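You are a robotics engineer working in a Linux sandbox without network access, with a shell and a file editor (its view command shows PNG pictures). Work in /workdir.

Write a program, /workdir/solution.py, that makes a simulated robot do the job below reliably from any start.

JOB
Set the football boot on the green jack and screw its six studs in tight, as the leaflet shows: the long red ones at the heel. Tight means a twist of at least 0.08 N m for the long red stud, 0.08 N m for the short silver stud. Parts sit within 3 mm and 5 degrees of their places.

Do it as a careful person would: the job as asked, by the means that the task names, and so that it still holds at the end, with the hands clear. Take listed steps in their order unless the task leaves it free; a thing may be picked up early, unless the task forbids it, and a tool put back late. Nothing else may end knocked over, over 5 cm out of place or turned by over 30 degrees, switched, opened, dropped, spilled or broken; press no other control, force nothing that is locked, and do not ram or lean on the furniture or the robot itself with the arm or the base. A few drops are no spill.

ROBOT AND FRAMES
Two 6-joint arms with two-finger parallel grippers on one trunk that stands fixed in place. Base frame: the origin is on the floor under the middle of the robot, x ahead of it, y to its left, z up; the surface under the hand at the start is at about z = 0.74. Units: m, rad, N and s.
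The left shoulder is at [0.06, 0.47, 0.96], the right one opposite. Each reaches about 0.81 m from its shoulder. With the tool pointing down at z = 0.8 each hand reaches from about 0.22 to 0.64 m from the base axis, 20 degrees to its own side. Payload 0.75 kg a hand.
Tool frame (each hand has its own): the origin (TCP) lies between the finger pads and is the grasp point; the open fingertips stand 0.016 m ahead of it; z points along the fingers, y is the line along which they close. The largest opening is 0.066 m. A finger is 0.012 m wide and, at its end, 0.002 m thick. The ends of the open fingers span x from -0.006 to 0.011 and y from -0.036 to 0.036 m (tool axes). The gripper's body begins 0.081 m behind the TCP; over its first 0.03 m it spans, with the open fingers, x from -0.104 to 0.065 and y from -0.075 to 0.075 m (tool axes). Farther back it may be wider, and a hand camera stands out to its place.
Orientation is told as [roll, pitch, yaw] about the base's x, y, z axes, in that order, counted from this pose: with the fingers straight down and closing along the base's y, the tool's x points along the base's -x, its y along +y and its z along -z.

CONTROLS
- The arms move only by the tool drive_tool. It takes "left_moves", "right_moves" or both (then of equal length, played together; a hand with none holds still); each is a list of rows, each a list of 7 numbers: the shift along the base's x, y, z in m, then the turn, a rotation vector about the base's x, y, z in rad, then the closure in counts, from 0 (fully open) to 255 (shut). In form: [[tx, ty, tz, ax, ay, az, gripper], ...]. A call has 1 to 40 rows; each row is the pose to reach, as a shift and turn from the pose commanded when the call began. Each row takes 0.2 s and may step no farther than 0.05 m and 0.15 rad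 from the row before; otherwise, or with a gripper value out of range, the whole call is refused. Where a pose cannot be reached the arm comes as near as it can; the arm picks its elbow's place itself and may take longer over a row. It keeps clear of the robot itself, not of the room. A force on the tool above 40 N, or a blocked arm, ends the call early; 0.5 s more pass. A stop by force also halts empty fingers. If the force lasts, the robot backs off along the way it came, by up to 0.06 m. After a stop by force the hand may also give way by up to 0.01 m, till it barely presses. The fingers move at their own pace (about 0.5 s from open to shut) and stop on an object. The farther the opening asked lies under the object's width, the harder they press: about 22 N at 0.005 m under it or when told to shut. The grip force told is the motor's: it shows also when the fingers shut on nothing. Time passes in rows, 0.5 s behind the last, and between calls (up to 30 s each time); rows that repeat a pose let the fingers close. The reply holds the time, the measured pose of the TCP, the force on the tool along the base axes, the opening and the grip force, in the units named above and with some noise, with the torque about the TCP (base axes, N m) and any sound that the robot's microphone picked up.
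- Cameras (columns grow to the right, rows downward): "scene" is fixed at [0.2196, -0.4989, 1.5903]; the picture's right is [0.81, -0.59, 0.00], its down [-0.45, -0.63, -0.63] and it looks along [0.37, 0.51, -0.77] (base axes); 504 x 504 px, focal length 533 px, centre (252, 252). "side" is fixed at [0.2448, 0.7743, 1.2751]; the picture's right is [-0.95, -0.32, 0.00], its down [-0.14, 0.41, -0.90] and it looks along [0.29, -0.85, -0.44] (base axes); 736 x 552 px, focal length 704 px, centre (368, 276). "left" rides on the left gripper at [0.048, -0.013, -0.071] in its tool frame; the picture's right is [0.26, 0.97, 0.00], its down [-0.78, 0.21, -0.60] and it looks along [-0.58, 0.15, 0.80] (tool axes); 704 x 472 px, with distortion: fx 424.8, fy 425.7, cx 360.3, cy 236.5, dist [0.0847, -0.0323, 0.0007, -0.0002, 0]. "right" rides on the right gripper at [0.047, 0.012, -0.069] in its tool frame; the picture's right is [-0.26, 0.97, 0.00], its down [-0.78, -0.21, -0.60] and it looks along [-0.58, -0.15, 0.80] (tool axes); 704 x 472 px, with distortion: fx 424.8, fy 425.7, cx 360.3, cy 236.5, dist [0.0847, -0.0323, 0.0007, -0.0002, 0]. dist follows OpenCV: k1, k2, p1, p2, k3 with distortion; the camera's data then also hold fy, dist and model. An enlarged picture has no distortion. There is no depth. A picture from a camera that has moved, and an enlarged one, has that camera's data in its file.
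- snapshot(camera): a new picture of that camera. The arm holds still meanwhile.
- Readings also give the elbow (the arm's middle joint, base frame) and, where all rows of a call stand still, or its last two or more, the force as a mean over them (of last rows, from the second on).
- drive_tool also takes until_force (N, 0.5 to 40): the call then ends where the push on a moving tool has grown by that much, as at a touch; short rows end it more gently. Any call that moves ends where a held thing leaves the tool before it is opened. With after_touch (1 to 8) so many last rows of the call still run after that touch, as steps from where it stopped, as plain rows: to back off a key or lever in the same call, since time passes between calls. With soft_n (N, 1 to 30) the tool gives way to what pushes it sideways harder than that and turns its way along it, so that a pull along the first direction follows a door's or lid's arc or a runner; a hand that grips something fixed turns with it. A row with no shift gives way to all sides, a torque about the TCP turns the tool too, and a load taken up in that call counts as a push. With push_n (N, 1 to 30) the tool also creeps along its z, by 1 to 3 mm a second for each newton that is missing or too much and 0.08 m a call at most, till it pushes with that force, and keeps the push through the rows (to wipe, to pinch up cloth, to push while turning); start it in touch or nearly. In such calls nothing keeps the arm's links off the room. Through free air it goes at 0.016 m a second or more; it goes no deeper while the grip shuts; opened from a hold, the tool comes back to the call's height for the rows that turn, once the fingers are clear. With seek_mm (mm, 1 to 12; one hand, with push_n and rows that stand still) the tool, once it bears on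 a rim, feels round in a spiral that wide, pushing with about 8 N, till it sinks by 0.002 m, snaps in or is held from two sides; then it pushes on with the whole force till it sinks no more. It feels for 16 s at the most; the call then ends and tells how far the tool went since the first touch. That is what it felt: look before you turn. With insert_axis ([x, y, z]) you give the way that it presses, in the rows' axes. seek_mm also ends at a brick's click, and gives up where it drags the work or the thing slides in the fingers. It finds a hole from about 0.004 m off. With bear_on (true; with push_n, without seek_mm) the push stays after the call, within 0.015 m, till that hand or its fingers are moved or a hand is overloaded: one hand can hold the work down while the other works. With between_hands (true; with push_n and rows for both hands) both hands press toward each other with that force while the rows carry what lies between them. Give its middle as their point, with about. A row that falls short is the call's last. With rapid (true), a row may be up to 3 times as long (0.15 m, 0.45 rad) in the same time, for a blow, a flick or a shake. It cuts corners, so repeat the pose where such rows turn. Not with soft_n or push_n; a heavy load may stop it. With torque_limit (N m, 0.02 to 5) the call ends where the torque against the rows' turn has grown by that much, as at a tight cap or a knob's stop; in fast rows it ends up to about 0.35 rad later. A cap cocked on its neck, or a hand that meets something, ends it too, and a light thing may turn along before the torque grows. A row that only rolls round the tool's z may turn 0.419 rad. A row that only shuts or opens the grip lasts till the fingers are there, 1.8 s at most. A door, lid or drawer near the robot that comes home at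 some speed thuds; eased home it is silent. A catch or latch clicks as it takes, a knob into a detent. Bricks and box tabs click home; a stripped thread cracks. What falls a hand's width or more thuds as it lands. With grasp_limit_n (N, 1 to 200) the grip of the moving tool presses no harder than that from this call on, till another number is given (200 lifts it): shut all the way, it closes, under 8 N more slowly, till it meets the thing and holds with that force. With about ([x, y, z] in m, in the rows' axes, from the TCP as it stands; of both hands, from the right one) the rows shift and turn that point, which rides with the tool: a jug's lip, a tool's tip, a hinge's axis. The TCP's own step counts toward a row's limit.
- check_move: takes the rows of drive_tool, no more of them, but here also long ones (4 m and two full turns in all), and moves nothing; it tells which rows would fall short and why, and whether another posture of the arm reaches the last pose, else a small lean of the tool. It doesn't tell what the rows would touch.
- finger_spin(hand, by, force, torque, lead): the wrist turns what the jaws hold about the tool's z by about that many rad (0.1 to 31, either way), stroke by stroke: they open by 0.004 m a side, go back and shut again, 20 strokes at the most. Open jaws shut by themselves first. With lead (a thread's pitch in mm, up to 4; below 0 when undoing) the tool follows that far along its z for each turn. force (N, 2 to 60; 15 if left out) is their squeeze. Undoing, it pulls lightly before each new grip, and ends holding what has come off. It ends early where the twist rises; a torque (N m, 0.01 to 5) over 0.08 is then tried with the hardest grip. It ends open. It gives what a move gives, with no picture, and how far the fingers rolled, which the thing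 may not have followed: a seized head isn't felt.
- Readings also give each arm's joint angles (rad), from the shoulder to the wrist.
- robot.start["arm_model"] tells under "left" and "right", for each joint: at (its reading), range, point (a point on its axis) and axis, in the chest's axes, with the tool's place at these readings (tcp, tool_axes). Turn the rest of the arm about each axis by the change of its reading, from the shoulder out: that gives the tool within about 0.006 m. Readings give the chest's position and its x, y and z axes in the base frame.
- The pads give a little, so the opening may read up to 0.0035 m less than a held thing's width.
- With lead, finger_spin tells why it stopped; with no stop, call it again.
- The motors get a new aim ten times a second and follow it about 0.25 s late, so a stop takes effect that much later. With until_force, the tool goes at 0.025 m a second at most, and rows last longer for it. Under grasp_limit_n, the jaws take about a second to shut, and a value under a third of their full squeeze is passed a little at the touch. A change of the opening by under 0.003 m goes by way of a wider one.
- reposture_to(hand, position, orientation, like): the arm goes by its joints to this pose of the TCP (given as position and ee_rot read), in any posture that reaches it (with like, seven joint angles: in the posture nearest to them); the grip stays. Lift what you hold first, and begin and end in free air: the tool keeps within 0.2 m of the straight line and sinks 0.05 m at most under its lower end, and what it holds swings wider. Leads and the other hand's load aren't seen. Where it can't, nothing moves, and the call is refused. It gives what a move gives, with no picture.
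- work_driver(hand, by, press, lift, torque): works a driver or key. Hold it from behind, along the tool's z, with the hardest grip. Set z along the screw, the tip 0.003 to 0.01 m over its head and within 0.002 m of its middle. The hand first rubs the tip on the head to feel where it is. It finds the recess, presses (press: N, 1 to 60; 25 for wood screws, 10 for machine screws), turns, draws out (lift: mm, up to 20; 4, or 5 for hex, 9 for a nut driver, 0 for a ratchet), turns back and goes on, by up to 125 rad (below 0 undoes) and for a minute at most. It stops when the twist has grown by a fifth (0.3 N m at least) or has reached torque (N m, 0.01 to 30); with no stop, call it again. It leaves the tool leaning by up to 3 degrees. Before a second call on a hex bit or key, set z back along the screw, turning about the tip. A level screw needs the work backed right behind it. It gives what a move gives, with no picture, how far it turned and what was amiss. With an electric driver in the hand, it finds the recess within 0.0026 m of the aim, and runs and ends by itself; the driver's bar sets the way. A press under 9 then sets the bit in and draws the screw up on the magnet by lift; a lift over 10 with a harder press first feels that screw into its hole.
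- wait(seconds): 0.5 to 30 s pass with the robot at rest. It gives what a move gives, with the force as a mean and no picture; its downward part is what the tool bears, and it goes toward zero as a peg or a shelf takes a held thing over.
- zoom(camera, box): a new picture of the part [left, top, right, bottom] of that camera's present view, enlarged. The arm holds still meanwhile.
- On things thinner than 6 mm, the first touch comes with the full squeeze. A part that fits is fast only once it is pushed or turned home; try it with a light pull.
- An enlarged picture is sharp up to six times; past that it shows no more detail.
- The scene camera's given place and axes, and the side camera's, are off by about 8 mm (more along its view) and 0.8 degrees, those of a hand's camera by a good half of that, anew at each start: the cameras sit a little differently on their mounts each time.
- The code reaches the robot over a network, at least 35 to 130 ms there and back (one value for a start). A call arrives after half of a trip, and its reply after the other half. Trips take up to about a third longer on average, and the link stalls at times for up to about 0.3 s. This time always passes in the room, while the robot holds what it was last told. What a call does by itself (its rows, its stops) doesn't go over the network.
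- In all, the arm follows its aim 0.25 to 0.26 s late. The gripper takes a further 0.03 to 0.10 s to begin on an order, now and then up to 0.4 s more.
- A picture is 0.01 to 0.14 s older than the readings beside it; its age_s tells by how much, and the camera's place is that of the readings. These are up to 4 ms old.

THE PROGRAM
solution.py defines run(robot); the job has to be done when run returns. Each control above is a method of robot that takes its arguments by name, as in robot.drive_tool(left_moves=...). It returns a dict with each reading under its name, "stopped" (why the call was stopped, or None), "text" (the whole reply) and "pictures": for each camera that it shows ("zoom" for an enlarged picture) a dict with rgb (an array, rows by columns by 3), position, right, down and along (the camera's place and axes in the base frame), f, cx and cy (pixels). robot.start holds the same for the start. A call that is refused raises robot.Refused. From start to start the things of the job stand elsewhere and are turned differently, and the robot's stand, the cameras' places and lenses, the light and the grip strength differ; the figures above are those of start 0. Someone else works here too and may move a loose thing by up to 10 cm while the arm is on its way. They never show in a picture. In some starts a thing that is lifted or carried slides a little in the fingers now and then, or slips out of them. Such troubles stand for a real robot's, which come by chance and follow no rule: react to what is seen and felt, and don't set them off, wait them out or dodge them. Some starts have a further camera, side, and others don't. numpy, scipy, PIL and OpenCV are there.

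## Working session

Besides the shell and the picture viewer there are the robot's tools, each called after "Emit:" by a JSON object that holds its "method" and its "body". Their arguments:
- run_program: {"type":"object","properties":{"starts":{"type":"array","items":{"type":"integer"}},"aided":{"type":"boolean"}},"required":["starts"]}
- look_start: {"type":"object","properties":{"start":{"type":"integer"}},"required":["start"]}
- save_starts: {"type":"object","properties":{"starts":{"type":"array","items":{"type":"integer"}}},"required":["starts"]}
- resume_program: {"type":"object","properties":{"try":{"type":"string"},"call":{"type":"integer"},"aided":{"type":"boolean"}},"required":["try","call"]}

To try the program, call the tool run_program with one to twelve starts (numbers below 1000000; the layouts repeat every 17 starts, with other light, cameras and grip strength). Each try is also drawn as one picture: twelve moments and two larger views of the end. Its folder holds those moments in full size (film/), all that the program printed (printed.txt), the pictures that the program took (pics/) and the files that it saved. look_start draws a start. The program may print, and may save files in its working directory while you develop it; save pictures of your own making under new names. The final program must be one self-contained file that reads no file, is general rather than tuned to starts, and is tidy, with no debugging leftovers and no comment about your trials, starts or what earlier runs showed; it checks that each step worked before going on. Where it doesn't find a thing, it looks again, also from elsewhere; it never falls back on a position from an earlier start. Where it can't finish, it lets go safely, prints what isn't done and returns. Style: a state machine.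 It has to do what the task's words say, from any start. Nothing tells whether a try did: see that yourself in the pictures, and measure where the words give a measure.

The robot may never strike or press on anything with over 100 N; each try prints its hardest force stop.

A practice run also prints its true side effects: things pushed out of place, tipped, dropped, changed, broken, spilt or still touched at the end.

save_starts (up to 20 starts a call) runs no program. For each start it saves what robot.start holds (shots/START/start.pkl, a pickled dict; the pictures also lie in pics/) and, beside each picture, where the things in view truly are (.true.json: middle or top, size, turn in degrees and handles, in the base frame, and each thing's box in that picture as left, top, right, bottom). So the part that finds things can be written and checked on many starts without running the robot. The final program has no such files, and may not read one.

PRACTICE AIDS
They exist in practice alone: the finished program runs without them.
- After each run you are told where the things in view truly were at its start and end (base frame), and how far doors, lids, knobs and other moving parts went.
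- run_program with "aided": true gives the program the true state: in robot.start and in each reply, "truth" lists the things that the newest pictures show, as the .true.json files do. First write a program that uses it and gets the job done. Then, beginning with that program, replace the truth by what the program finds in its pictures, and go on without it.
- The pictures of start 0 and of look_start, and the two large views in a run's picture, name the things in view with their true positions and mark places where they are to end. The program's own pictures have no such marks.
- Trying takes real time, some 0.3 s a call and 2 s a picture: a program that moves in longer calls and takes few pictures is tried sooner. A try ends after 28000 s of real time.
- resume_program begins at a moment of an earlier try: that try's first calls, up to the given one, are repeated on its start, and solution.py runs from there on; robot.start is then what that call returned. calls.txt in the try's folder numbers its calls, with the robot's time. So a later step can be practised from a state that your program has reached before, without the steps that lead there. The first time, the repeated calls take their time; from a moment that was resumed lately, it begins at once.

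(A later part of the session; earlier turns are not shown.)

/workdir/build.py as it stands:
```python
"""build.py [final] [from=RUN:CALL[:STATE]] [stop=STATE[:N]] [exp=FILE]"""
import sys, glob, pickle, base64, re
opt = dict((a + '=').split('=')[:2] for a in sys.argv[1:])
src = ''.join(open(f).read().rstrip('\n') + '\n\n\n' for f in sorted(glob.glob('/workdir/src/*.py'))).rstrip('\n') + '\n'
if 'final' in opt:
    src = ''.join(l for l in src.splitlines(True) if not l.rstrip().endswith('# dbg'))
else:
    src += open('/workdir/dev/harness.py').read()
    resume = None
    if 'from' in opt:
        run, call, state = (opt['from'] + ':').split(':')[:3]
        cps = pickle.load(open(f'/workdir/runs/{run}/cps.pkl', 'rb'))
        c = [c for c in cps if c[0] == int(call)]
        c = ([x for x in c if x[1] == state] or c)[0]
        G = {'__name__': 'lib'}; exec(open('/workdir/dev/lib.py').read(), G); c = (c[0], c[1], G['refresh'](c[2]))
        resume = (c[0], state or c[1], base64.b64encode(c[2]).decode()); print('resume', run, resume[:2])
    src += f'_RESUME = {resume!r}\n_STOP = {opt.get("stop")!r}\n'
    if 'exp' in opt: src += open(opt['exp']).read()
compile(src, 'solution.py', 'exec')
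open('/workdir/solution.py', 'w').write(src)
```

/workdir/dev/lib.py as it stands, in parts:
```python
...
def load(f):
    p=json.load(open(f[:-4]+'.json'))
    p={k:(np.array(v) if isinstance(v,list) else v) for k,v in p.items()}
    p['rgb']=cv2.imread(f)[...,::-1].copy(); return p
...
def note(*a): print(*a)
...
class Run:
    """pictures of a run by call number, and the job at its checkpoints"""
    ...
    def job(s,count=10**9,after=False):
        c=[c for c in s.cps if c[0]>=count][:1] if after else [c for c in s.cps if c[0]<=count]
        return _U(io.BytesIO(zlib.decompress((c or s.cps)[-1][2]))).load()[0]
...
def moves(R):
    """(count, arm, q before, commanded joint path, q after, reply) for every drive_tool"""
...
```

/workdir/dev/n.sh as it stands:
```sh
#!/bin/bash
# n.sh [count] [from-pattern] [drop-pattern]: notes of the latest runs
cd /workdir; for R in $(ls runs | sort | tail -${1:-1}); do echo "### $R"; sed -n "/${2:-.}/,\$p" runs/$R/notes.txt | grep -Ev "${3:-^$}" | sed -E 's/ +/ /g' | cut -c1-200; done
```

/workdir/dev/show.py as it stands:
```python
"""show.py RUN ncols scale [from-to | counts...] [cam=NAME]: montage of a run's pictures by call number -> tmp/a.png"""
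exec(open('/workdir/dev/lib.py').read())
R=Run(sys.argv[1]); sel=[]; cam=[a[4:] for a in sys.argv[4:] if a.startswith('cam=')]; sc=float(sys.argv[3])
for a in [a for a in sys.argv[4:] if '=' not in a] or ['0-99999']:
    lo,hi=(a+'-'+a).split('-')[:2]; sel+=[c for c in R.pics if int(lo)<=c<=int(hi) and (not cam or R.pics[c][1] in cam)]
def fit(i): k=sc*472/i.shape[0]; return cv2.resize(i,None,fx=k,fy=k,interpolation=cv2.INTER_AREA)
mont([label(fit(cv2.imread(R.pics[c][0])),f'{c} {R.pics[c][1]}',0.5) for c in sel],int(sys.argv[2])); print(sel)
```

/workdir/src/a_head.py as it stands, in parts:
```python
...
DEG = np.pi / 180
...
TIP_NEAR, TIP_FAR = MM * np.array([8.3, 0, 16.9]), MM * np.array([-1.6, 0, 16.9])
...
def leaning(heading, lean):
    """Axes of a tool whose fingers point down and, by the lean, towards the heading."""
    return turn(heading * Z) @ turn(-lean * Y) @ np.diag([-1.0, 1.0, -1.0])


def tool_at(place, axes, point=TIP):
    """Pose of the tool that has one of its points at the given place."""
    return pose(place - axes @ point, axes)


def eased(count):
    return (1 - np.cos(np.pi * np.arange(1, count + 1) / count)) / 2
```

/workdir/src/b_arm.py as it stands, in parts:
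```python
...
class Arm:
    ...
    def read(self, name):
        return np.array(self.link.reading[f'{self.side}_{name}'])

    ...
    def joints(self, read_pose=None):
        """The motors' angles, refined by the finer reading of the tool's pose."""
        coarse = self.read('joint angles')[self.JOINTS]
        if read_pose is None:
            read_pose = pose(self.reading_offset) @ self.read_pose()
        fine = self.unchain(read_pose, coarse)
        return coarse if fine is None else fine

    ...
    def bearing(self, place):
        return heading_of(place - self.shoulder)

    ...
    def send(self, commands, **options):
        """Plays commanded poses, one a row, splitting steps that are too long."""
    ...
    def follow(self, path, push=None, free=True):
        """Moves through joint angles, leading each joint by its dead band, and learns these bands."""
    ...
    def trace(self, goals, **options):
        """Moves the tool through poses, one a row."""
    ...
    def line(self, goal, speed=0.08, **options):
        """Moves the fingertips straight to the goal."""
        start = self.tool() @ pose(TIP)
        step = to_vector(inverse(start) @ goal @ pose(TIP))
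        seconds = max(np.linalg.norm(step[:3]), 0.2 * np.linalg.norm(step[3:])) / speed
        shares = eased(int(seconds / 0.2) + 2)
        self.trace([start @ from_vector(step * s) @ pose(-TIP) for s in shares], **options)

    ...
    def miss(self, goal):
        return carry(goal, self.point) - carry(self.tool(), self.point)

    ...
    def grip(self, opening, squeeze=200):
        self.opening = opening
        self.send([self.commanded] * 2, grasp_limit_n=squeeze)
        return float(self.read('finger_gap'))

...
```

```bash
cd /workdir && dev/n.sh 1 . "opened|nudge" | cut -c1-130; python dev/show.py 028_start0 4 0.5 2>&1 | tail -1
```

```text
### 028_start0
147 241s ===== run
148 245s turned 0 [1. 0.41 8.04] psi -30.2 gap 14.9 21.8 [-4.7 -7.8 3.9] [ 0.16 -0.14 0.1 ]
149 245s [(' sil', [0.588, -0.048, 0.905], 160.0, 2, [0.896, 0.914])]
151 250s back [0.27 0.82 7.63] psi 29.9 gap 27.9 0.2 [-9.7 -5.4 0.1] [-0.01 -0.15 -0.09]
152 251s closed [0.37 0.97 7.64] psi 30.2 gap 14.9 21.6 [-3.6 -2.3 1.9] [-0.19 0.11 0.13]
153 255s turned 1 [1.48 0.59 6.67] psi -30.2 gap 14.9 21.3 [-5.8 -6.4 4. ] [ 0.17 -0.11 0.13]
154 255s [(' sil', [0.588, -0.048, 0.905], 100.0, 2, [0.896, 0.914])]
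156 260s back [2.62 2.13 7.92] psi 30.0 gap 27.9 0.1 [1.1 0.8 1.8] [-0.11 0.11 0.06]
158 263s closed [-1.54 0.55 6.81] psi 30.9 gap 14.9 22.2 [-4.2 -1.4 -0.4] [-0.06 -0.1 -0.03]
159 267s turned 2 [1.34 0.09 5.34] psi -30.3 gap 14.9 22.2 [-2.4 -2.8 4.3] [ 0.18 -0.08 0.13]
160 267s [(' sil', [0.588, -0.048, 0.905], 39.0, 2, [0.896, 0.914])]
162 272s back [0.21 0.11 9.13] psi 30.2 gap 27.9 0.1 [-11. -5.3 -0.4] [ 0.02 -0.19 -0.12]
164 275s closed [ 0.08 -0.15 6.61] psi 29.9 gap 14.9 22.3 [ 1. -0.4 0.4] [0.01 0.13 0.04]
165 279s turned 3 [-0.05 0.29 5.69] psi -30.2 gap 14.9 22.4 [-5.1 -6.4 3.1] [ 0.25 -0.14 0.11]
166 279s [(' sil', [0.588, -0.048, 0.905], -20.0, 1, [0.896, 0.914])]
168 284s back [ 0.92 -0.11 8.86] psi 30.1 gap 27.9 0.1 [-9.7 -6.1 -1.1] [ 0. -0.16 -0.08]
171 289s closed [0.36 0.15 4.91] psi 30.1 gap 14.9 22.1 [6.8 3.5 2.3] [-0.05 0.1 0.09]
172 292s turned 4 [0.78 0.03 4. ] psi -29.9 gap 14.9 21.7 [-5.9 -6.9 4.5] [ 0.13 -0.03 0.12]
174 298s back [-0.24 0.95 8.4 ] psi 30.2 gap 27.9 0.1 [-0.9 -0.5 1.4] [-0.13 0.07 0.12]
177 302s closed [-0.23 -0.72 7.35] psi 30.2 gap 14.9 22.2 [-9.3 -5.5 -0.8] [ 0.06 -0.21 -0.07]
178 306s turned 5 [ 0.63 -0.03 5.94] psi -30.0 gap 14.9 22.2 [-5.7 -7.1 4.5] [ 0.13 -0.07 0.1 ]
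180 311s back [0.35 0.48 5.98] psi 30.0 gap 27.9 0.0 [-10.2 -6.6 -0.8] [ 0.08 -0.15 -0.11]
181 312s closed [-0.02 0.92 6.23] psi 30.3 gap 15.2 21.9 [-8.3 -4.9 -0.2] [-0.06 -0.16 -0.03]
182 316s turned 6 [1.04 0.72 5.24] psi -29.9 gap 14.9 21.7 [-1.6 -3.1 5.1] [0.17 0. 0.08]
183 316s [(' sil', [0.588, -0.047, 0.904], 159.0, 1, [0.895, 0.913])]
185 321s back [0.24 0.42 6.18] psi 30.2 gap 27.9 0.1 [-10. -6.4 -0.5] [ 0.04 -0.21 -0.08]
186 322s closed [0.72 0.92 6.24] psi 30.3 gap 14.9 21.9 [3.1 2.2 3.3] [-0.17 0.19 0.12]
187 326s turned 7 [-0.52 0.63 5.94] psi -30.0 gap 14.9 22.2 [-3.3 -4.6 5.1] [ 0.12 -0.01 0.09]
189 331s back [0.85 0.65 8.1 ] psi 30.3 gap 27.9 0.1 [-3.7 -3.4 1.4] [-0.06 0.04 0.03]
193 338s closed [0.5 0.97 6.85] psi 30.1 gap 14.9 21.5 [-0.5 -0.9 1.1] [0.06 0.02 0.04]
194 341s turned 8 [-0.27 0.93 6.35] psi -30.0 gap 14.9 21.9 [-5.7 -6.3 2. ] [ 0.26 -0.1 0.13]
196 347s back [1.52 2.05 8.24] psi 30.1 gap 27.9 0.0 [-8.4 -5. 1. ] [ 0.02 -0.09 -0.04]
200 353s closed [-0.57 -0.56 4.03] psi 30.3 gap 14.9 22.4 [-2. -1.1 0.4] [ 0.12 -0.2 -0.1 ]
201 356s turned 9 [-0.23 0.36 3.13] psi -30.2 gap 14.9 22.1 [-5.7 -7.9 2.9] [ 0.18 -0.02 0.1 ]
202 356s [(' sil', [0.588, -0.048, 0.904], -20.0, 2, [0.895, 0.913])]
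204 362s back [ 1.83 1.63 10.03] psi 30.1 gap 27.9 0.1 [-6.8 -3.7 1.1] [-0.04 -0.07 -0.01]
208 367s closed [-0.08 -1.75 3.2 ] psi 29.4 gap 14.9 22.1 [ 3.2 2.4 -0.1] [ 0.14 0.07 -0.01]
209 371s turned 10 [-0.39 -0.52 1.93] psi -29.9 gap 14.9 22.3 [-7.2 -8.7 4.1] [0.17 0. 0.06]
211 376s back [1.28 0.23 9.25] psi 30.1 gap 27.9 0.0 [-10.1 -6.5 0. ] [ 0. -0.17 -0.14]
213 379s closed [-0.36 1.46 4.36] psi 30.0 gap 14.9 21.8 [4.8 1.9 0.4] [0.04 0.07 0.05]
214 383s turned 11 [0.32 0.89 3.36] psi -30.1 gap 14.9 22.2 [-5.8 -6.7 3.9] [ 0.2 -0.11 0.12]
216 388s back [0.99 0.21 8.6 ] psi 29.7 gap 27.9 0.0 [-10.9 -7. -1.6] [ 0.06 -0.14 -0.1 ]
220 394s closed [1.19 0.8 6.55] psi 29.3 gap 15.2 22.0 [-4. -1.3 0.4] [ 0.1 -0.08 -0.08]
221 398s turned 12 [0.28 0.67 6.11] psi -30.0 gap 14.9 22.2 [-5.6 -6.8 4.7] [ 0.2 -0.08 0.1 ]
222 398s [(' sil', [0.587, -0.047, 0.904], 160.0, 1, [0.895, 0.913])]
224 403s back [1.18 1.14 7.33] psi 29.9 gap 27.9 0.1 [-10.7 -6.6 0. ] [ 0. -0.18 -0.1 ]
227 407s closed [-0.35 0.75 3.8 ] psi 30.2 gap 14.9 21.6 [-7.9 -2.5 -0.1] [ 0.04 -0.25 -0.08]
228 411s turned 13 [ 1.29 -0.02 2.41] psi -30.1 gap 14.9 22.1 [-7.3 -8.9 4.3] [0.12 0.02 0.1 ]
230 416s back [1.46 0.68 7.32] psi 30.0 gap 27.9 0.1 [-9.8 -5.8 -1.5] [ 0. -0.14 -0.12]
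232 419s closed [0.22 0.3 5.61] psi 30.0 gap 14.9 22.0 [-1.5 -1. 0.4] [ 0.16 -0.16 -0.12]
233 423s turned 14 [1.32 0.3 4.58] psi -30.3 gap 14.9 22.2 [-6.7 -7.4 3.8] [ 0.15 -0.08 0.11]
235 428s back [1.18 1.02 7.98] psi 30.1 gap 27.9 0.1 [-5.6 -3. 1.2] [-0.1 0.03 0.05]
237 430s closed [0.29 0.74 3.85] psi 30.1 gap 14.9 21.6 [4. 2.3 2. ] [-0.1 0.14 0.08]
238 434s turned 15 [0.99 0.55 2.72] psi -30.0 gap 14.9 22.1 [-4.6 -7.7 3.1] [ 0.25 -0.1 0.05]
239 434s [(' sil', [0.588, -0.048, 0.903], -20.0, 2, [0.894, 0.912])]
241 439s back [1.12 1.16 6.65] psi 30.4 gap 27.9 0.1 [-6. -4. 0.4] [-0.06 -0.01 -0.03]
244 444s closed [0.98 0.73 4.85] psi 30.2 gap 14.9 22.2 [7.4 5.1 1.5] [-0.14 0.13 0.11]
245 448s turned 16 [1.17 0.36 3.95] psi -30.1 gap 14.9 21.9 [-6.5 -7.9 4. ] [ 0.16 -0.01 0.1 ]
247 453s back [0.25 1.12 7.85] psi 30.1 gap 27.9 0.0 [-9.3 -4.5 0.1] [-0.02 -0.18 -0.13]
249 456s closed [0.03 0.4 4.55] psi 29.8 gap 14.9 22.2 [4.1 2.1 2.5] [-0.07 0.09 0.12]
250 459s turned 17 [0.82 0.33 3.47] psi -30.3 gap 14.9 22.2 [-1.7 -3.1 4.5] [0.12 0. 0.04]
252 464s back [1.85 0.18 5.81] psi 29.7 gap 27.9 0.1 [-10.6 -5.3 -0.6] [ 0.02 -0.17 -0.08]
256 470s closed [1.32 1.27 5.43] psi 29.9 gap 14.9 21.7 [7.4 2.8 3.1] [-0.11 0.19 0.12]
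257 474s turned 18 [0.86 0.61 4.82] psi -30.0 gap 14.9 21.8 [-5. -7. 4.4] [ 0.19 -0.15 0.11]
258 474s [(' sil', [0.588, -0.047, 0.903], 160.0, 1, [0.894, 0.912])]
260 480s back [1.95 1.21 5.6 ] psi 30.2 gap 27.9 0.1 [-1.1 -1. 0.9] [-0.06 0.05 0.06]
262 482s closed [0.35 0.38 4.59] psi 30.6 gap 14.9 21.8 [-0.5 -0.3 1.1] [ 0.03 -0.16 -0.06]
263 486s turned 19 [0.31 0.79 3.88] psi -30.0 gap 14.9 22.3 [-6.3 -7.2 3.4] [ 0.23 -0.11 0.07]
265 491s back [2.04 1.84 8.06] psi 30.1 gap 27.9 0.0 [-1.2 -0.9 1.7] [-0.12 0.1 0.08]
267 494s closed [-0.23 -0.14 3.15] psi 30.3 gap 14.9 22.0 [-4.1 -1.7 0.1] [ 0.13 -0.2 -0.11]
268 498s turned 20 [0.27 0.37 2.41] psi -29.8 gap 14.9 21.8 [-5.5 -7.6 3. ] [ 0.16 -0.07 0.11]
270 503s back [1.57 1.37 6.98] psi 30.2 gap 27.9 0.1 [-1.8 -0.4 1.7] [-0.14 0.13 0.12]
274 509s closed [0.31 0.65 3.7 ] psi 30.1 gap 14.9 21.7 [ 2.5 2.3 -0.1] [0.06 0.05 0.04]
275 513s turned 21 [0.41 0.73 3.1 ] psi -30.1 gap 14.9 22.3 [-5.9 -6.8 3.6] [ 0.26 -0.07 0.11]
276 513s [(' sil', [0.587, -0.047, 0.903], -20.0, 1, [0.894, 0.912])]
278 518s back [0.97 2.26 9.71] psi 30.1 gap 27.9 0.0 [-3.5 -1.6 1.1] [ 0.01 -0.11 -0.03]
280 521s closed [ 0.31 -1.02 1.59] psi 29.8 gap 14.9 22.0 [6.7 4.4 0.6] [-0.18 -0.03 0.06]
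281 525s turned 22 [0.36 0.08 0.32] psi -30.2 gap 14.9 22.3 [-7. -8.2 3.6] [ 0.07 -0.03 0.1 ]
283 530s back [1.68 0.36 5.83] psi 29.7 gap 27.9 0.0 [-8.9 -5.3 0.6] [ 0.01 -0.11 -0.05]
286 534s closed [0.31 0.41 4.33] psi 29.7 gap 14.9 22.1 [4. 2.2 1.1] [0.03 0.05 0.01]
287 538s turned 23 [0.15 0.55 3.43] psi -30.3 gap 14.9 22.3 [-5.2 -5.3 3.3] [ 0.11 -0.22 0.13]
289 543s back [0.85 0.57 6.06] psi 29.9 gap 27.9 0.1 [-8.1 -4.6 -0.1] [ 0.04 -0.18 -0.08]
292 547s closed [0.3 0.32 3.98] psi 30.0 gap 14.9 22.1 [ 0.2 0.8 -0.7] [ 0. -0.14 -0.06]
293 551s turned 24 [0.41 0.64 2.81] psi -30.1 gap 14.9 22.1 [-5.3 -6.6 5.3] [ 0.15 -0.07 0.04]
294 551s [(' sil', [0.588, -0.047, 0.902], 160.0, 2, [0.893, 0.911])]
296 556s back [ 0.04 -0.03 5.69] psi 30.0 gap 27.9 0.1 [-11.5 -5.8 -0.4] [-0.01 -0.22 -0.12]
300 563s STOPPED stopped in row 2 (right hand): the held thing left the tool; the commanded pose is now the measured one
300 563s Traceback (most recent call last):
 File "solution.py", line 1204, in run
 if 'experiment' in globals(): checkpoint(job, job.run); experiment(job)
 ~~~~~~~~~~^^^^^
 File "solution.py", line 1237, in experiment
 r.grip(0); w('closed')
 ~~~~~~^^^
 File "solution.py", line 374, in grip
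 self.send([self.commanded] * 2, grasp_limit_n=squeeze)
 ~~~~~~~~~^^^^^^^^^^^^^^^^^^^^^^^^^^^^^^^^^^^^^^^^^^^^^
 File "solution.py", line 297, in send
 raise Setback(reply['stopped'])
<run_path>.Setback: stopped in row 2 (right hand): the held thing left the tool; the commanded pose is now the measured one

[149, 154, 160, 166, 183, 202, 222, 239, 258, 276, 294]
```

```bash
cd /workdir && dev/n.sh 1 "^294" | head -8 | cut -c1-150; python dev/show.py 028_start0 4 0.6 149 202 258 294; python -c "
import pickle
L=pickle.load(open('runs/028_start0/log.pkl','rb'))
print(L[-1][2]['text'][:520])"
```

```text
### 028_start0
294 551s [(' sil', [0.588, -0.047, 0.902], 160.0, 2, [0.893, 0.911])]
295 553s opened [-1.04 -0.81 -4.7 ] psi -30.4 gap 27.9 0.1 [-2.8 -3. 0.9] [ 0.09 -0.06 0.03]
296 556s back [ 0.04 -0.03 5.69] psi 30.0 gap 27.9 0.1 [-11.5 -5.8 -0.4] [-0.01 -0.22 -0.12]
297 558s nudge [-0.04 0.03 -2.69] step [ 1.35 -0. 8.84 0. -10.86 0. ] short [ 1.3 -1.67 8.88 2.1 -3.71 -3.88]
298 560s nudge [-1.44 0.08 -2.04] step [1.27 0. 4.99 0. 0. 0. ] short [ -1.94 -0.31 -11.95 2.68 8.81 -2.95]
299 561s nudge [1.35 0.56 4.52] step [ -1.58 0. -13.3 0. 10.09 0. ] short [ 0.3 1.39 14.89 7.02 -10.31 -11.68]
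300 563s STOPPED stopped in row 2 (right hand): the held thing left the tool; the commanded pose is now the measured one
[149, 202, 258, 294]
time: 562.6
left_position: [0.5163, -0.0068, 0.9275]
left_ee_rot: [-0.075, -0.899, -0.545]
left_ft_force: [0.3, 1.2, -0.6]
left_mean force: [0.16, -0.01, -0.06]
left_moment: [-0.07, 0.03, 0.01]
left_finger_gap: 0.066
left_grasp_force: 0.1
left_joint angles: [0.859, 0.646, 0.0, 1.309, -0.525, 0.342, 0.695]
left_elbow: [0.2091, 0.2972, 1.164]
right_position: [0.5899, -0.0542, 0.9354]
right_ee_rot: [-0.054, -0.799, 1.189]
right_ft_force: [-1.5, -1.0, -0.5]
right_mean force: [-4.19, -2.88, 1.49]
right_moment: [0.05, -0
```

View /workdir/tmp/a.png

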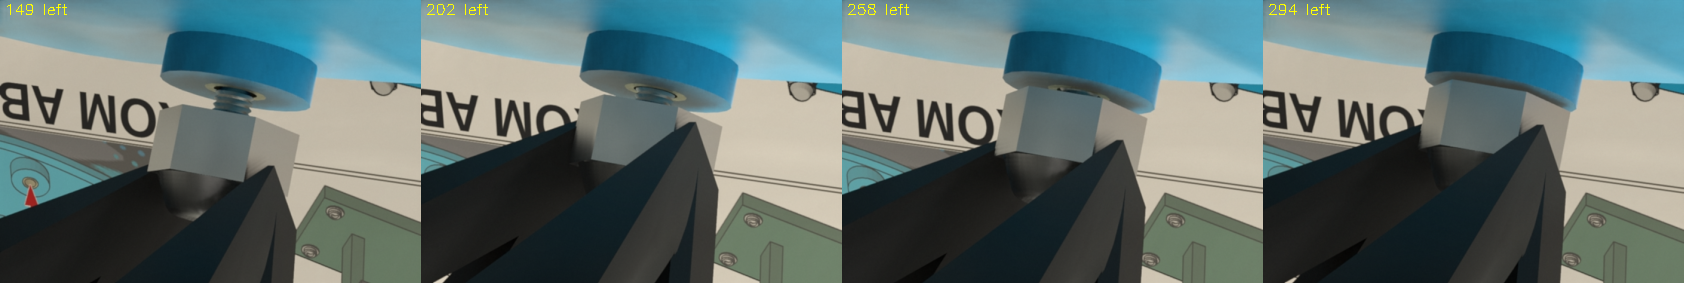

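```bash
cd /workdir && cat > tmp/an3.py <<'EOF'
exec(open('/workdir/dev/lib.py').read())
D=[]
for c,a,q0,qc,q,r in moves(Run('028_start0')):
    if r['stopped'] or r['right_finger_gap']<0.02 or len(qc)<4: continue
    D.append((len(qc)>12,(q-q0)*1000,(qc[-1]-q)*1000,(qc[-1]-qc[-5 if len(qc)>12 else 0])*1000))
for long in (True,False):
  for j in range(6):
    for s in (1,-1):
        v=[d[2][j] for d in D if d[0]==long and (d[3][j]*s>0 if long else d[1][j]*s>2.5)]
        if len(v)>2: print('long' if long else 'nudge','J%d %+d n=%d mean %.1f sd %.1f'%(j+1,s,len(v),np.mean(v),np.std(v)), np.round(v).astype(int).tolist() if j==2 else '')
EOF
python tmp/an3.py
cat > tmp/x1.py <<'EOF'
def experiment(job):
    a,r,b=job.left,job.right,job.bench
    S=job.S+0.03*Z; r.point=TIP_NEAR; r.trim*=0.6
    def G(psi,h): return tool_at(S+h*Z,leaning(r.bearing(S)+psi*DEG,42*DEG),TIP_NEAR)
    def w(t): note(t,-r.miss(G(0,0))*1000,(r.joints(r.commanded)-r.joints())*1000)
    r.follow([r.joints()]); r.grip(0.028); r.line(G(30,0))
    for n in (14,9):
        cmds=[]; send=r.send
        def rec(c,**o): cmds.append(c); send(c,**o)
        r.send=rec
        r.trace([G(30-60*s,0) for s in eased(n)]); r.trace([G(-30+60*s,0) for s in eased(n)]); del r.send
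        for k in range(8):
            r.send(cmds[0]); r.send(cmds[1]); w('back')
EOF
python build.py from=027_start0:147 exp=tmp/x1.py
```

```text
long J1 -1 n=25 mean -4.4 sd 1.1 
long J2 +1 n=25 mean -16.7 sd 3.7 
long J3 -1 n=25 mean -0.3 sd 7.2 [-9, 10, -8, 3, -6, -4, 7, 4, 9, 4, -7, -6, 5, 0, -7, 3, -5, -1, 8, 10, 10, -1, -1, -4, -18]
long J4 +1 n=25 mean 10.3 sd 5.0 
long J5 +1 n=25 mean -2.2 sd 4.6 
long J6 -1 n=25 mean -9.2 sd 5.8 
nudge J1 +1 n=5 mean 0.2 sd 1.0 
nudge J3 +1 n=20 mean 7.5 sd 4.6 [7, 7, 0, 13, 4, 15, 3, 9, 9, 10, 10, 10, 8, 15, 7, 9, 8, 1, 6, -3]
nudge J3 -1 n=7 mean 8.2 sd 8.2 [0, -4, 16, 15, 20, 4, 6]
nudge J4 +1 n=3 mean -1.0 sd 0.5 
nudge J4 -1 n=12 mean 9.9 sd 3.2 
nudge J5 +1 n=11 mean -5.9 sd 4.2 
nudge J5 -1 n=20 mean -4.5 sd 4.2 
nudge J6 +1 n=13 mean -8.9 sd 3.1 
nudge J6 -1 n=5 mean 2.5 sd 1.4 
resume 027_start0 (147, 'done')
```

Emit:
{"method": "resume_program", "body": {"try": "027_start0", "call": 147}}

```text
start 0: the program ran to its end; ended at 383 s after 39 calls; force stops 0; side effects: none; picture: runs/029_start0/film.png
truly, at the start (base frame, m): football boot middle [0.568, 0.277, 0.816], turned -147.0 degrees; long red stud middle [0.53, -0.338, 0.767], turned -119.0 degrees; long red stud middle [0.622, -0.274, 0.767], turned -119.0 degrees; short silver stud middle [0.579, -0.25, 0.764], turned -119.0 degrees; short silver stud middle [0.554, -0.294, 0.764], turned -119.0 degrees; short silver stud middle [0.598, -0.318, 0.764], turned -119.0 degrees; short silver stud middle [0.574, -0.362, 0.764], turned -119.0 degrees; stud block middle [0.576, -0.306, 0.75], turned -119.0 degrees; carrying board middle [0.568, 0.277, 0.787], turned -147.0 degrees
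truly, at the end (base frame, m): football boot middle [0.559, -0.02, 0.844], turned 179.0 degrees; long red stud middle [0.53, -0.338, 0.767], turned -119.0 degrees; long red stud middle [0.622, -0.274, 0.767], turned -119.0 degrees; short silver stud middle [0.579, -0.25, 0.764], turned -119.0 degrees; short silver stud middle [0.587, -0.048, 0.905], turned -145.0 degrees; short silver stud middle [0.598, -0.318, 0.764], turned -119.0 degrees; short silver stud middle [0.574, -0.362, 0.764], turned -119.0 degrees; leaflet middle [0.839, -0.111, 0.873], turned -97.0 degrees; stud block middle [0.576, -0.306, 0.75], turned -119.0 degrees; carrying board middle [0.568, 0.277, 0.787], turned -147.0 degrees
```

```bash
cd /workdir && dev/n.sh 1 . | cut -c1-130
```

```text
### 029_start0
147 241s ===== run
154 260s back [0.83 1.86 1.98] [ -5.93 -21.13 5.55 15.21 -2.62 -18.41]
156 268s back [0.18 1.29 2.32] [ -4.87 -18.12 1.01 11.59 -3.61 -13.22]
158 276s back [0.85 1.98 3.05] [ -3.71 -22.56 10.18 7.14 -8.59 -9.24]
160 284s back [0.52 1.2 2.56] [ -3.17 -21.54 8.04 8.66 -10.37 -8.6 ]
162 291s back [0.19 0.68 3.67] [ -2.82 -15.53 -0.5 6.56 -5.61 -1.84]
164 299s back [1.43 0.87 3.55] [ -2.14 -18.13 2.59 5.67 -2.63 -4.62]
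166 307s back [0.77 1.45 3.91] [ -4.35 -17.41 3.5 10.38 -3.69 -8.46]
168 314s back [1.07 0.02 1.96] [ -1.84 -16.9 -3.56 6.88 -0.22 -6.72]
172 330s back [0.56 0.45 2.03] [ -4.03 -21.45 6.4 13.33 -7.33 -12.25]
174 337s back [0.88 0.03 2.64] [ -2.88 -19.68 4.19 10.99 -5.72 -10.51]
176 345s back [ 0.77 -0. 3.36] [ -2.3 -17.99 2.48 7.91 -5.2 -7.4 ]
178 353s back [ 1.09 -0.28 2.72] [ -2.79 -18.71 2.75 12.46 -4.08 -14.08]
180 360s back [-0.11 -0.06 2.85] [ -3.86 -14.72 -4.35 10.41 -1.65 -8.03]
182 368s back [-0.22 -0.65 3.55] [ -3.08 -12.3 -6.45 10.26 -2.31 -9.63]
184 376s back [1.04 0.65 2.95] [ -3.13 -18.79 1.55 6.7 -0.76 -3.08]
186 383s back [0.53 0.39 2.94] [ -3.75 -16.92 -0.95 9.3 -0.94 -6.35]
```

```bash
cd /workdir && ls && wc src/*
```

```text
build.py
dev
pics
runs
shots
solution.py
src
start0
tmp
  128   643  3973 src/a_head.py
  264  1434 13086 src/b_arm.py
  403  2430 19698 src/c_see.py
  163  1044  9424 src/d_look.py
  181   900  8170 src/e_job.py
 1139  6451 54351 total
```

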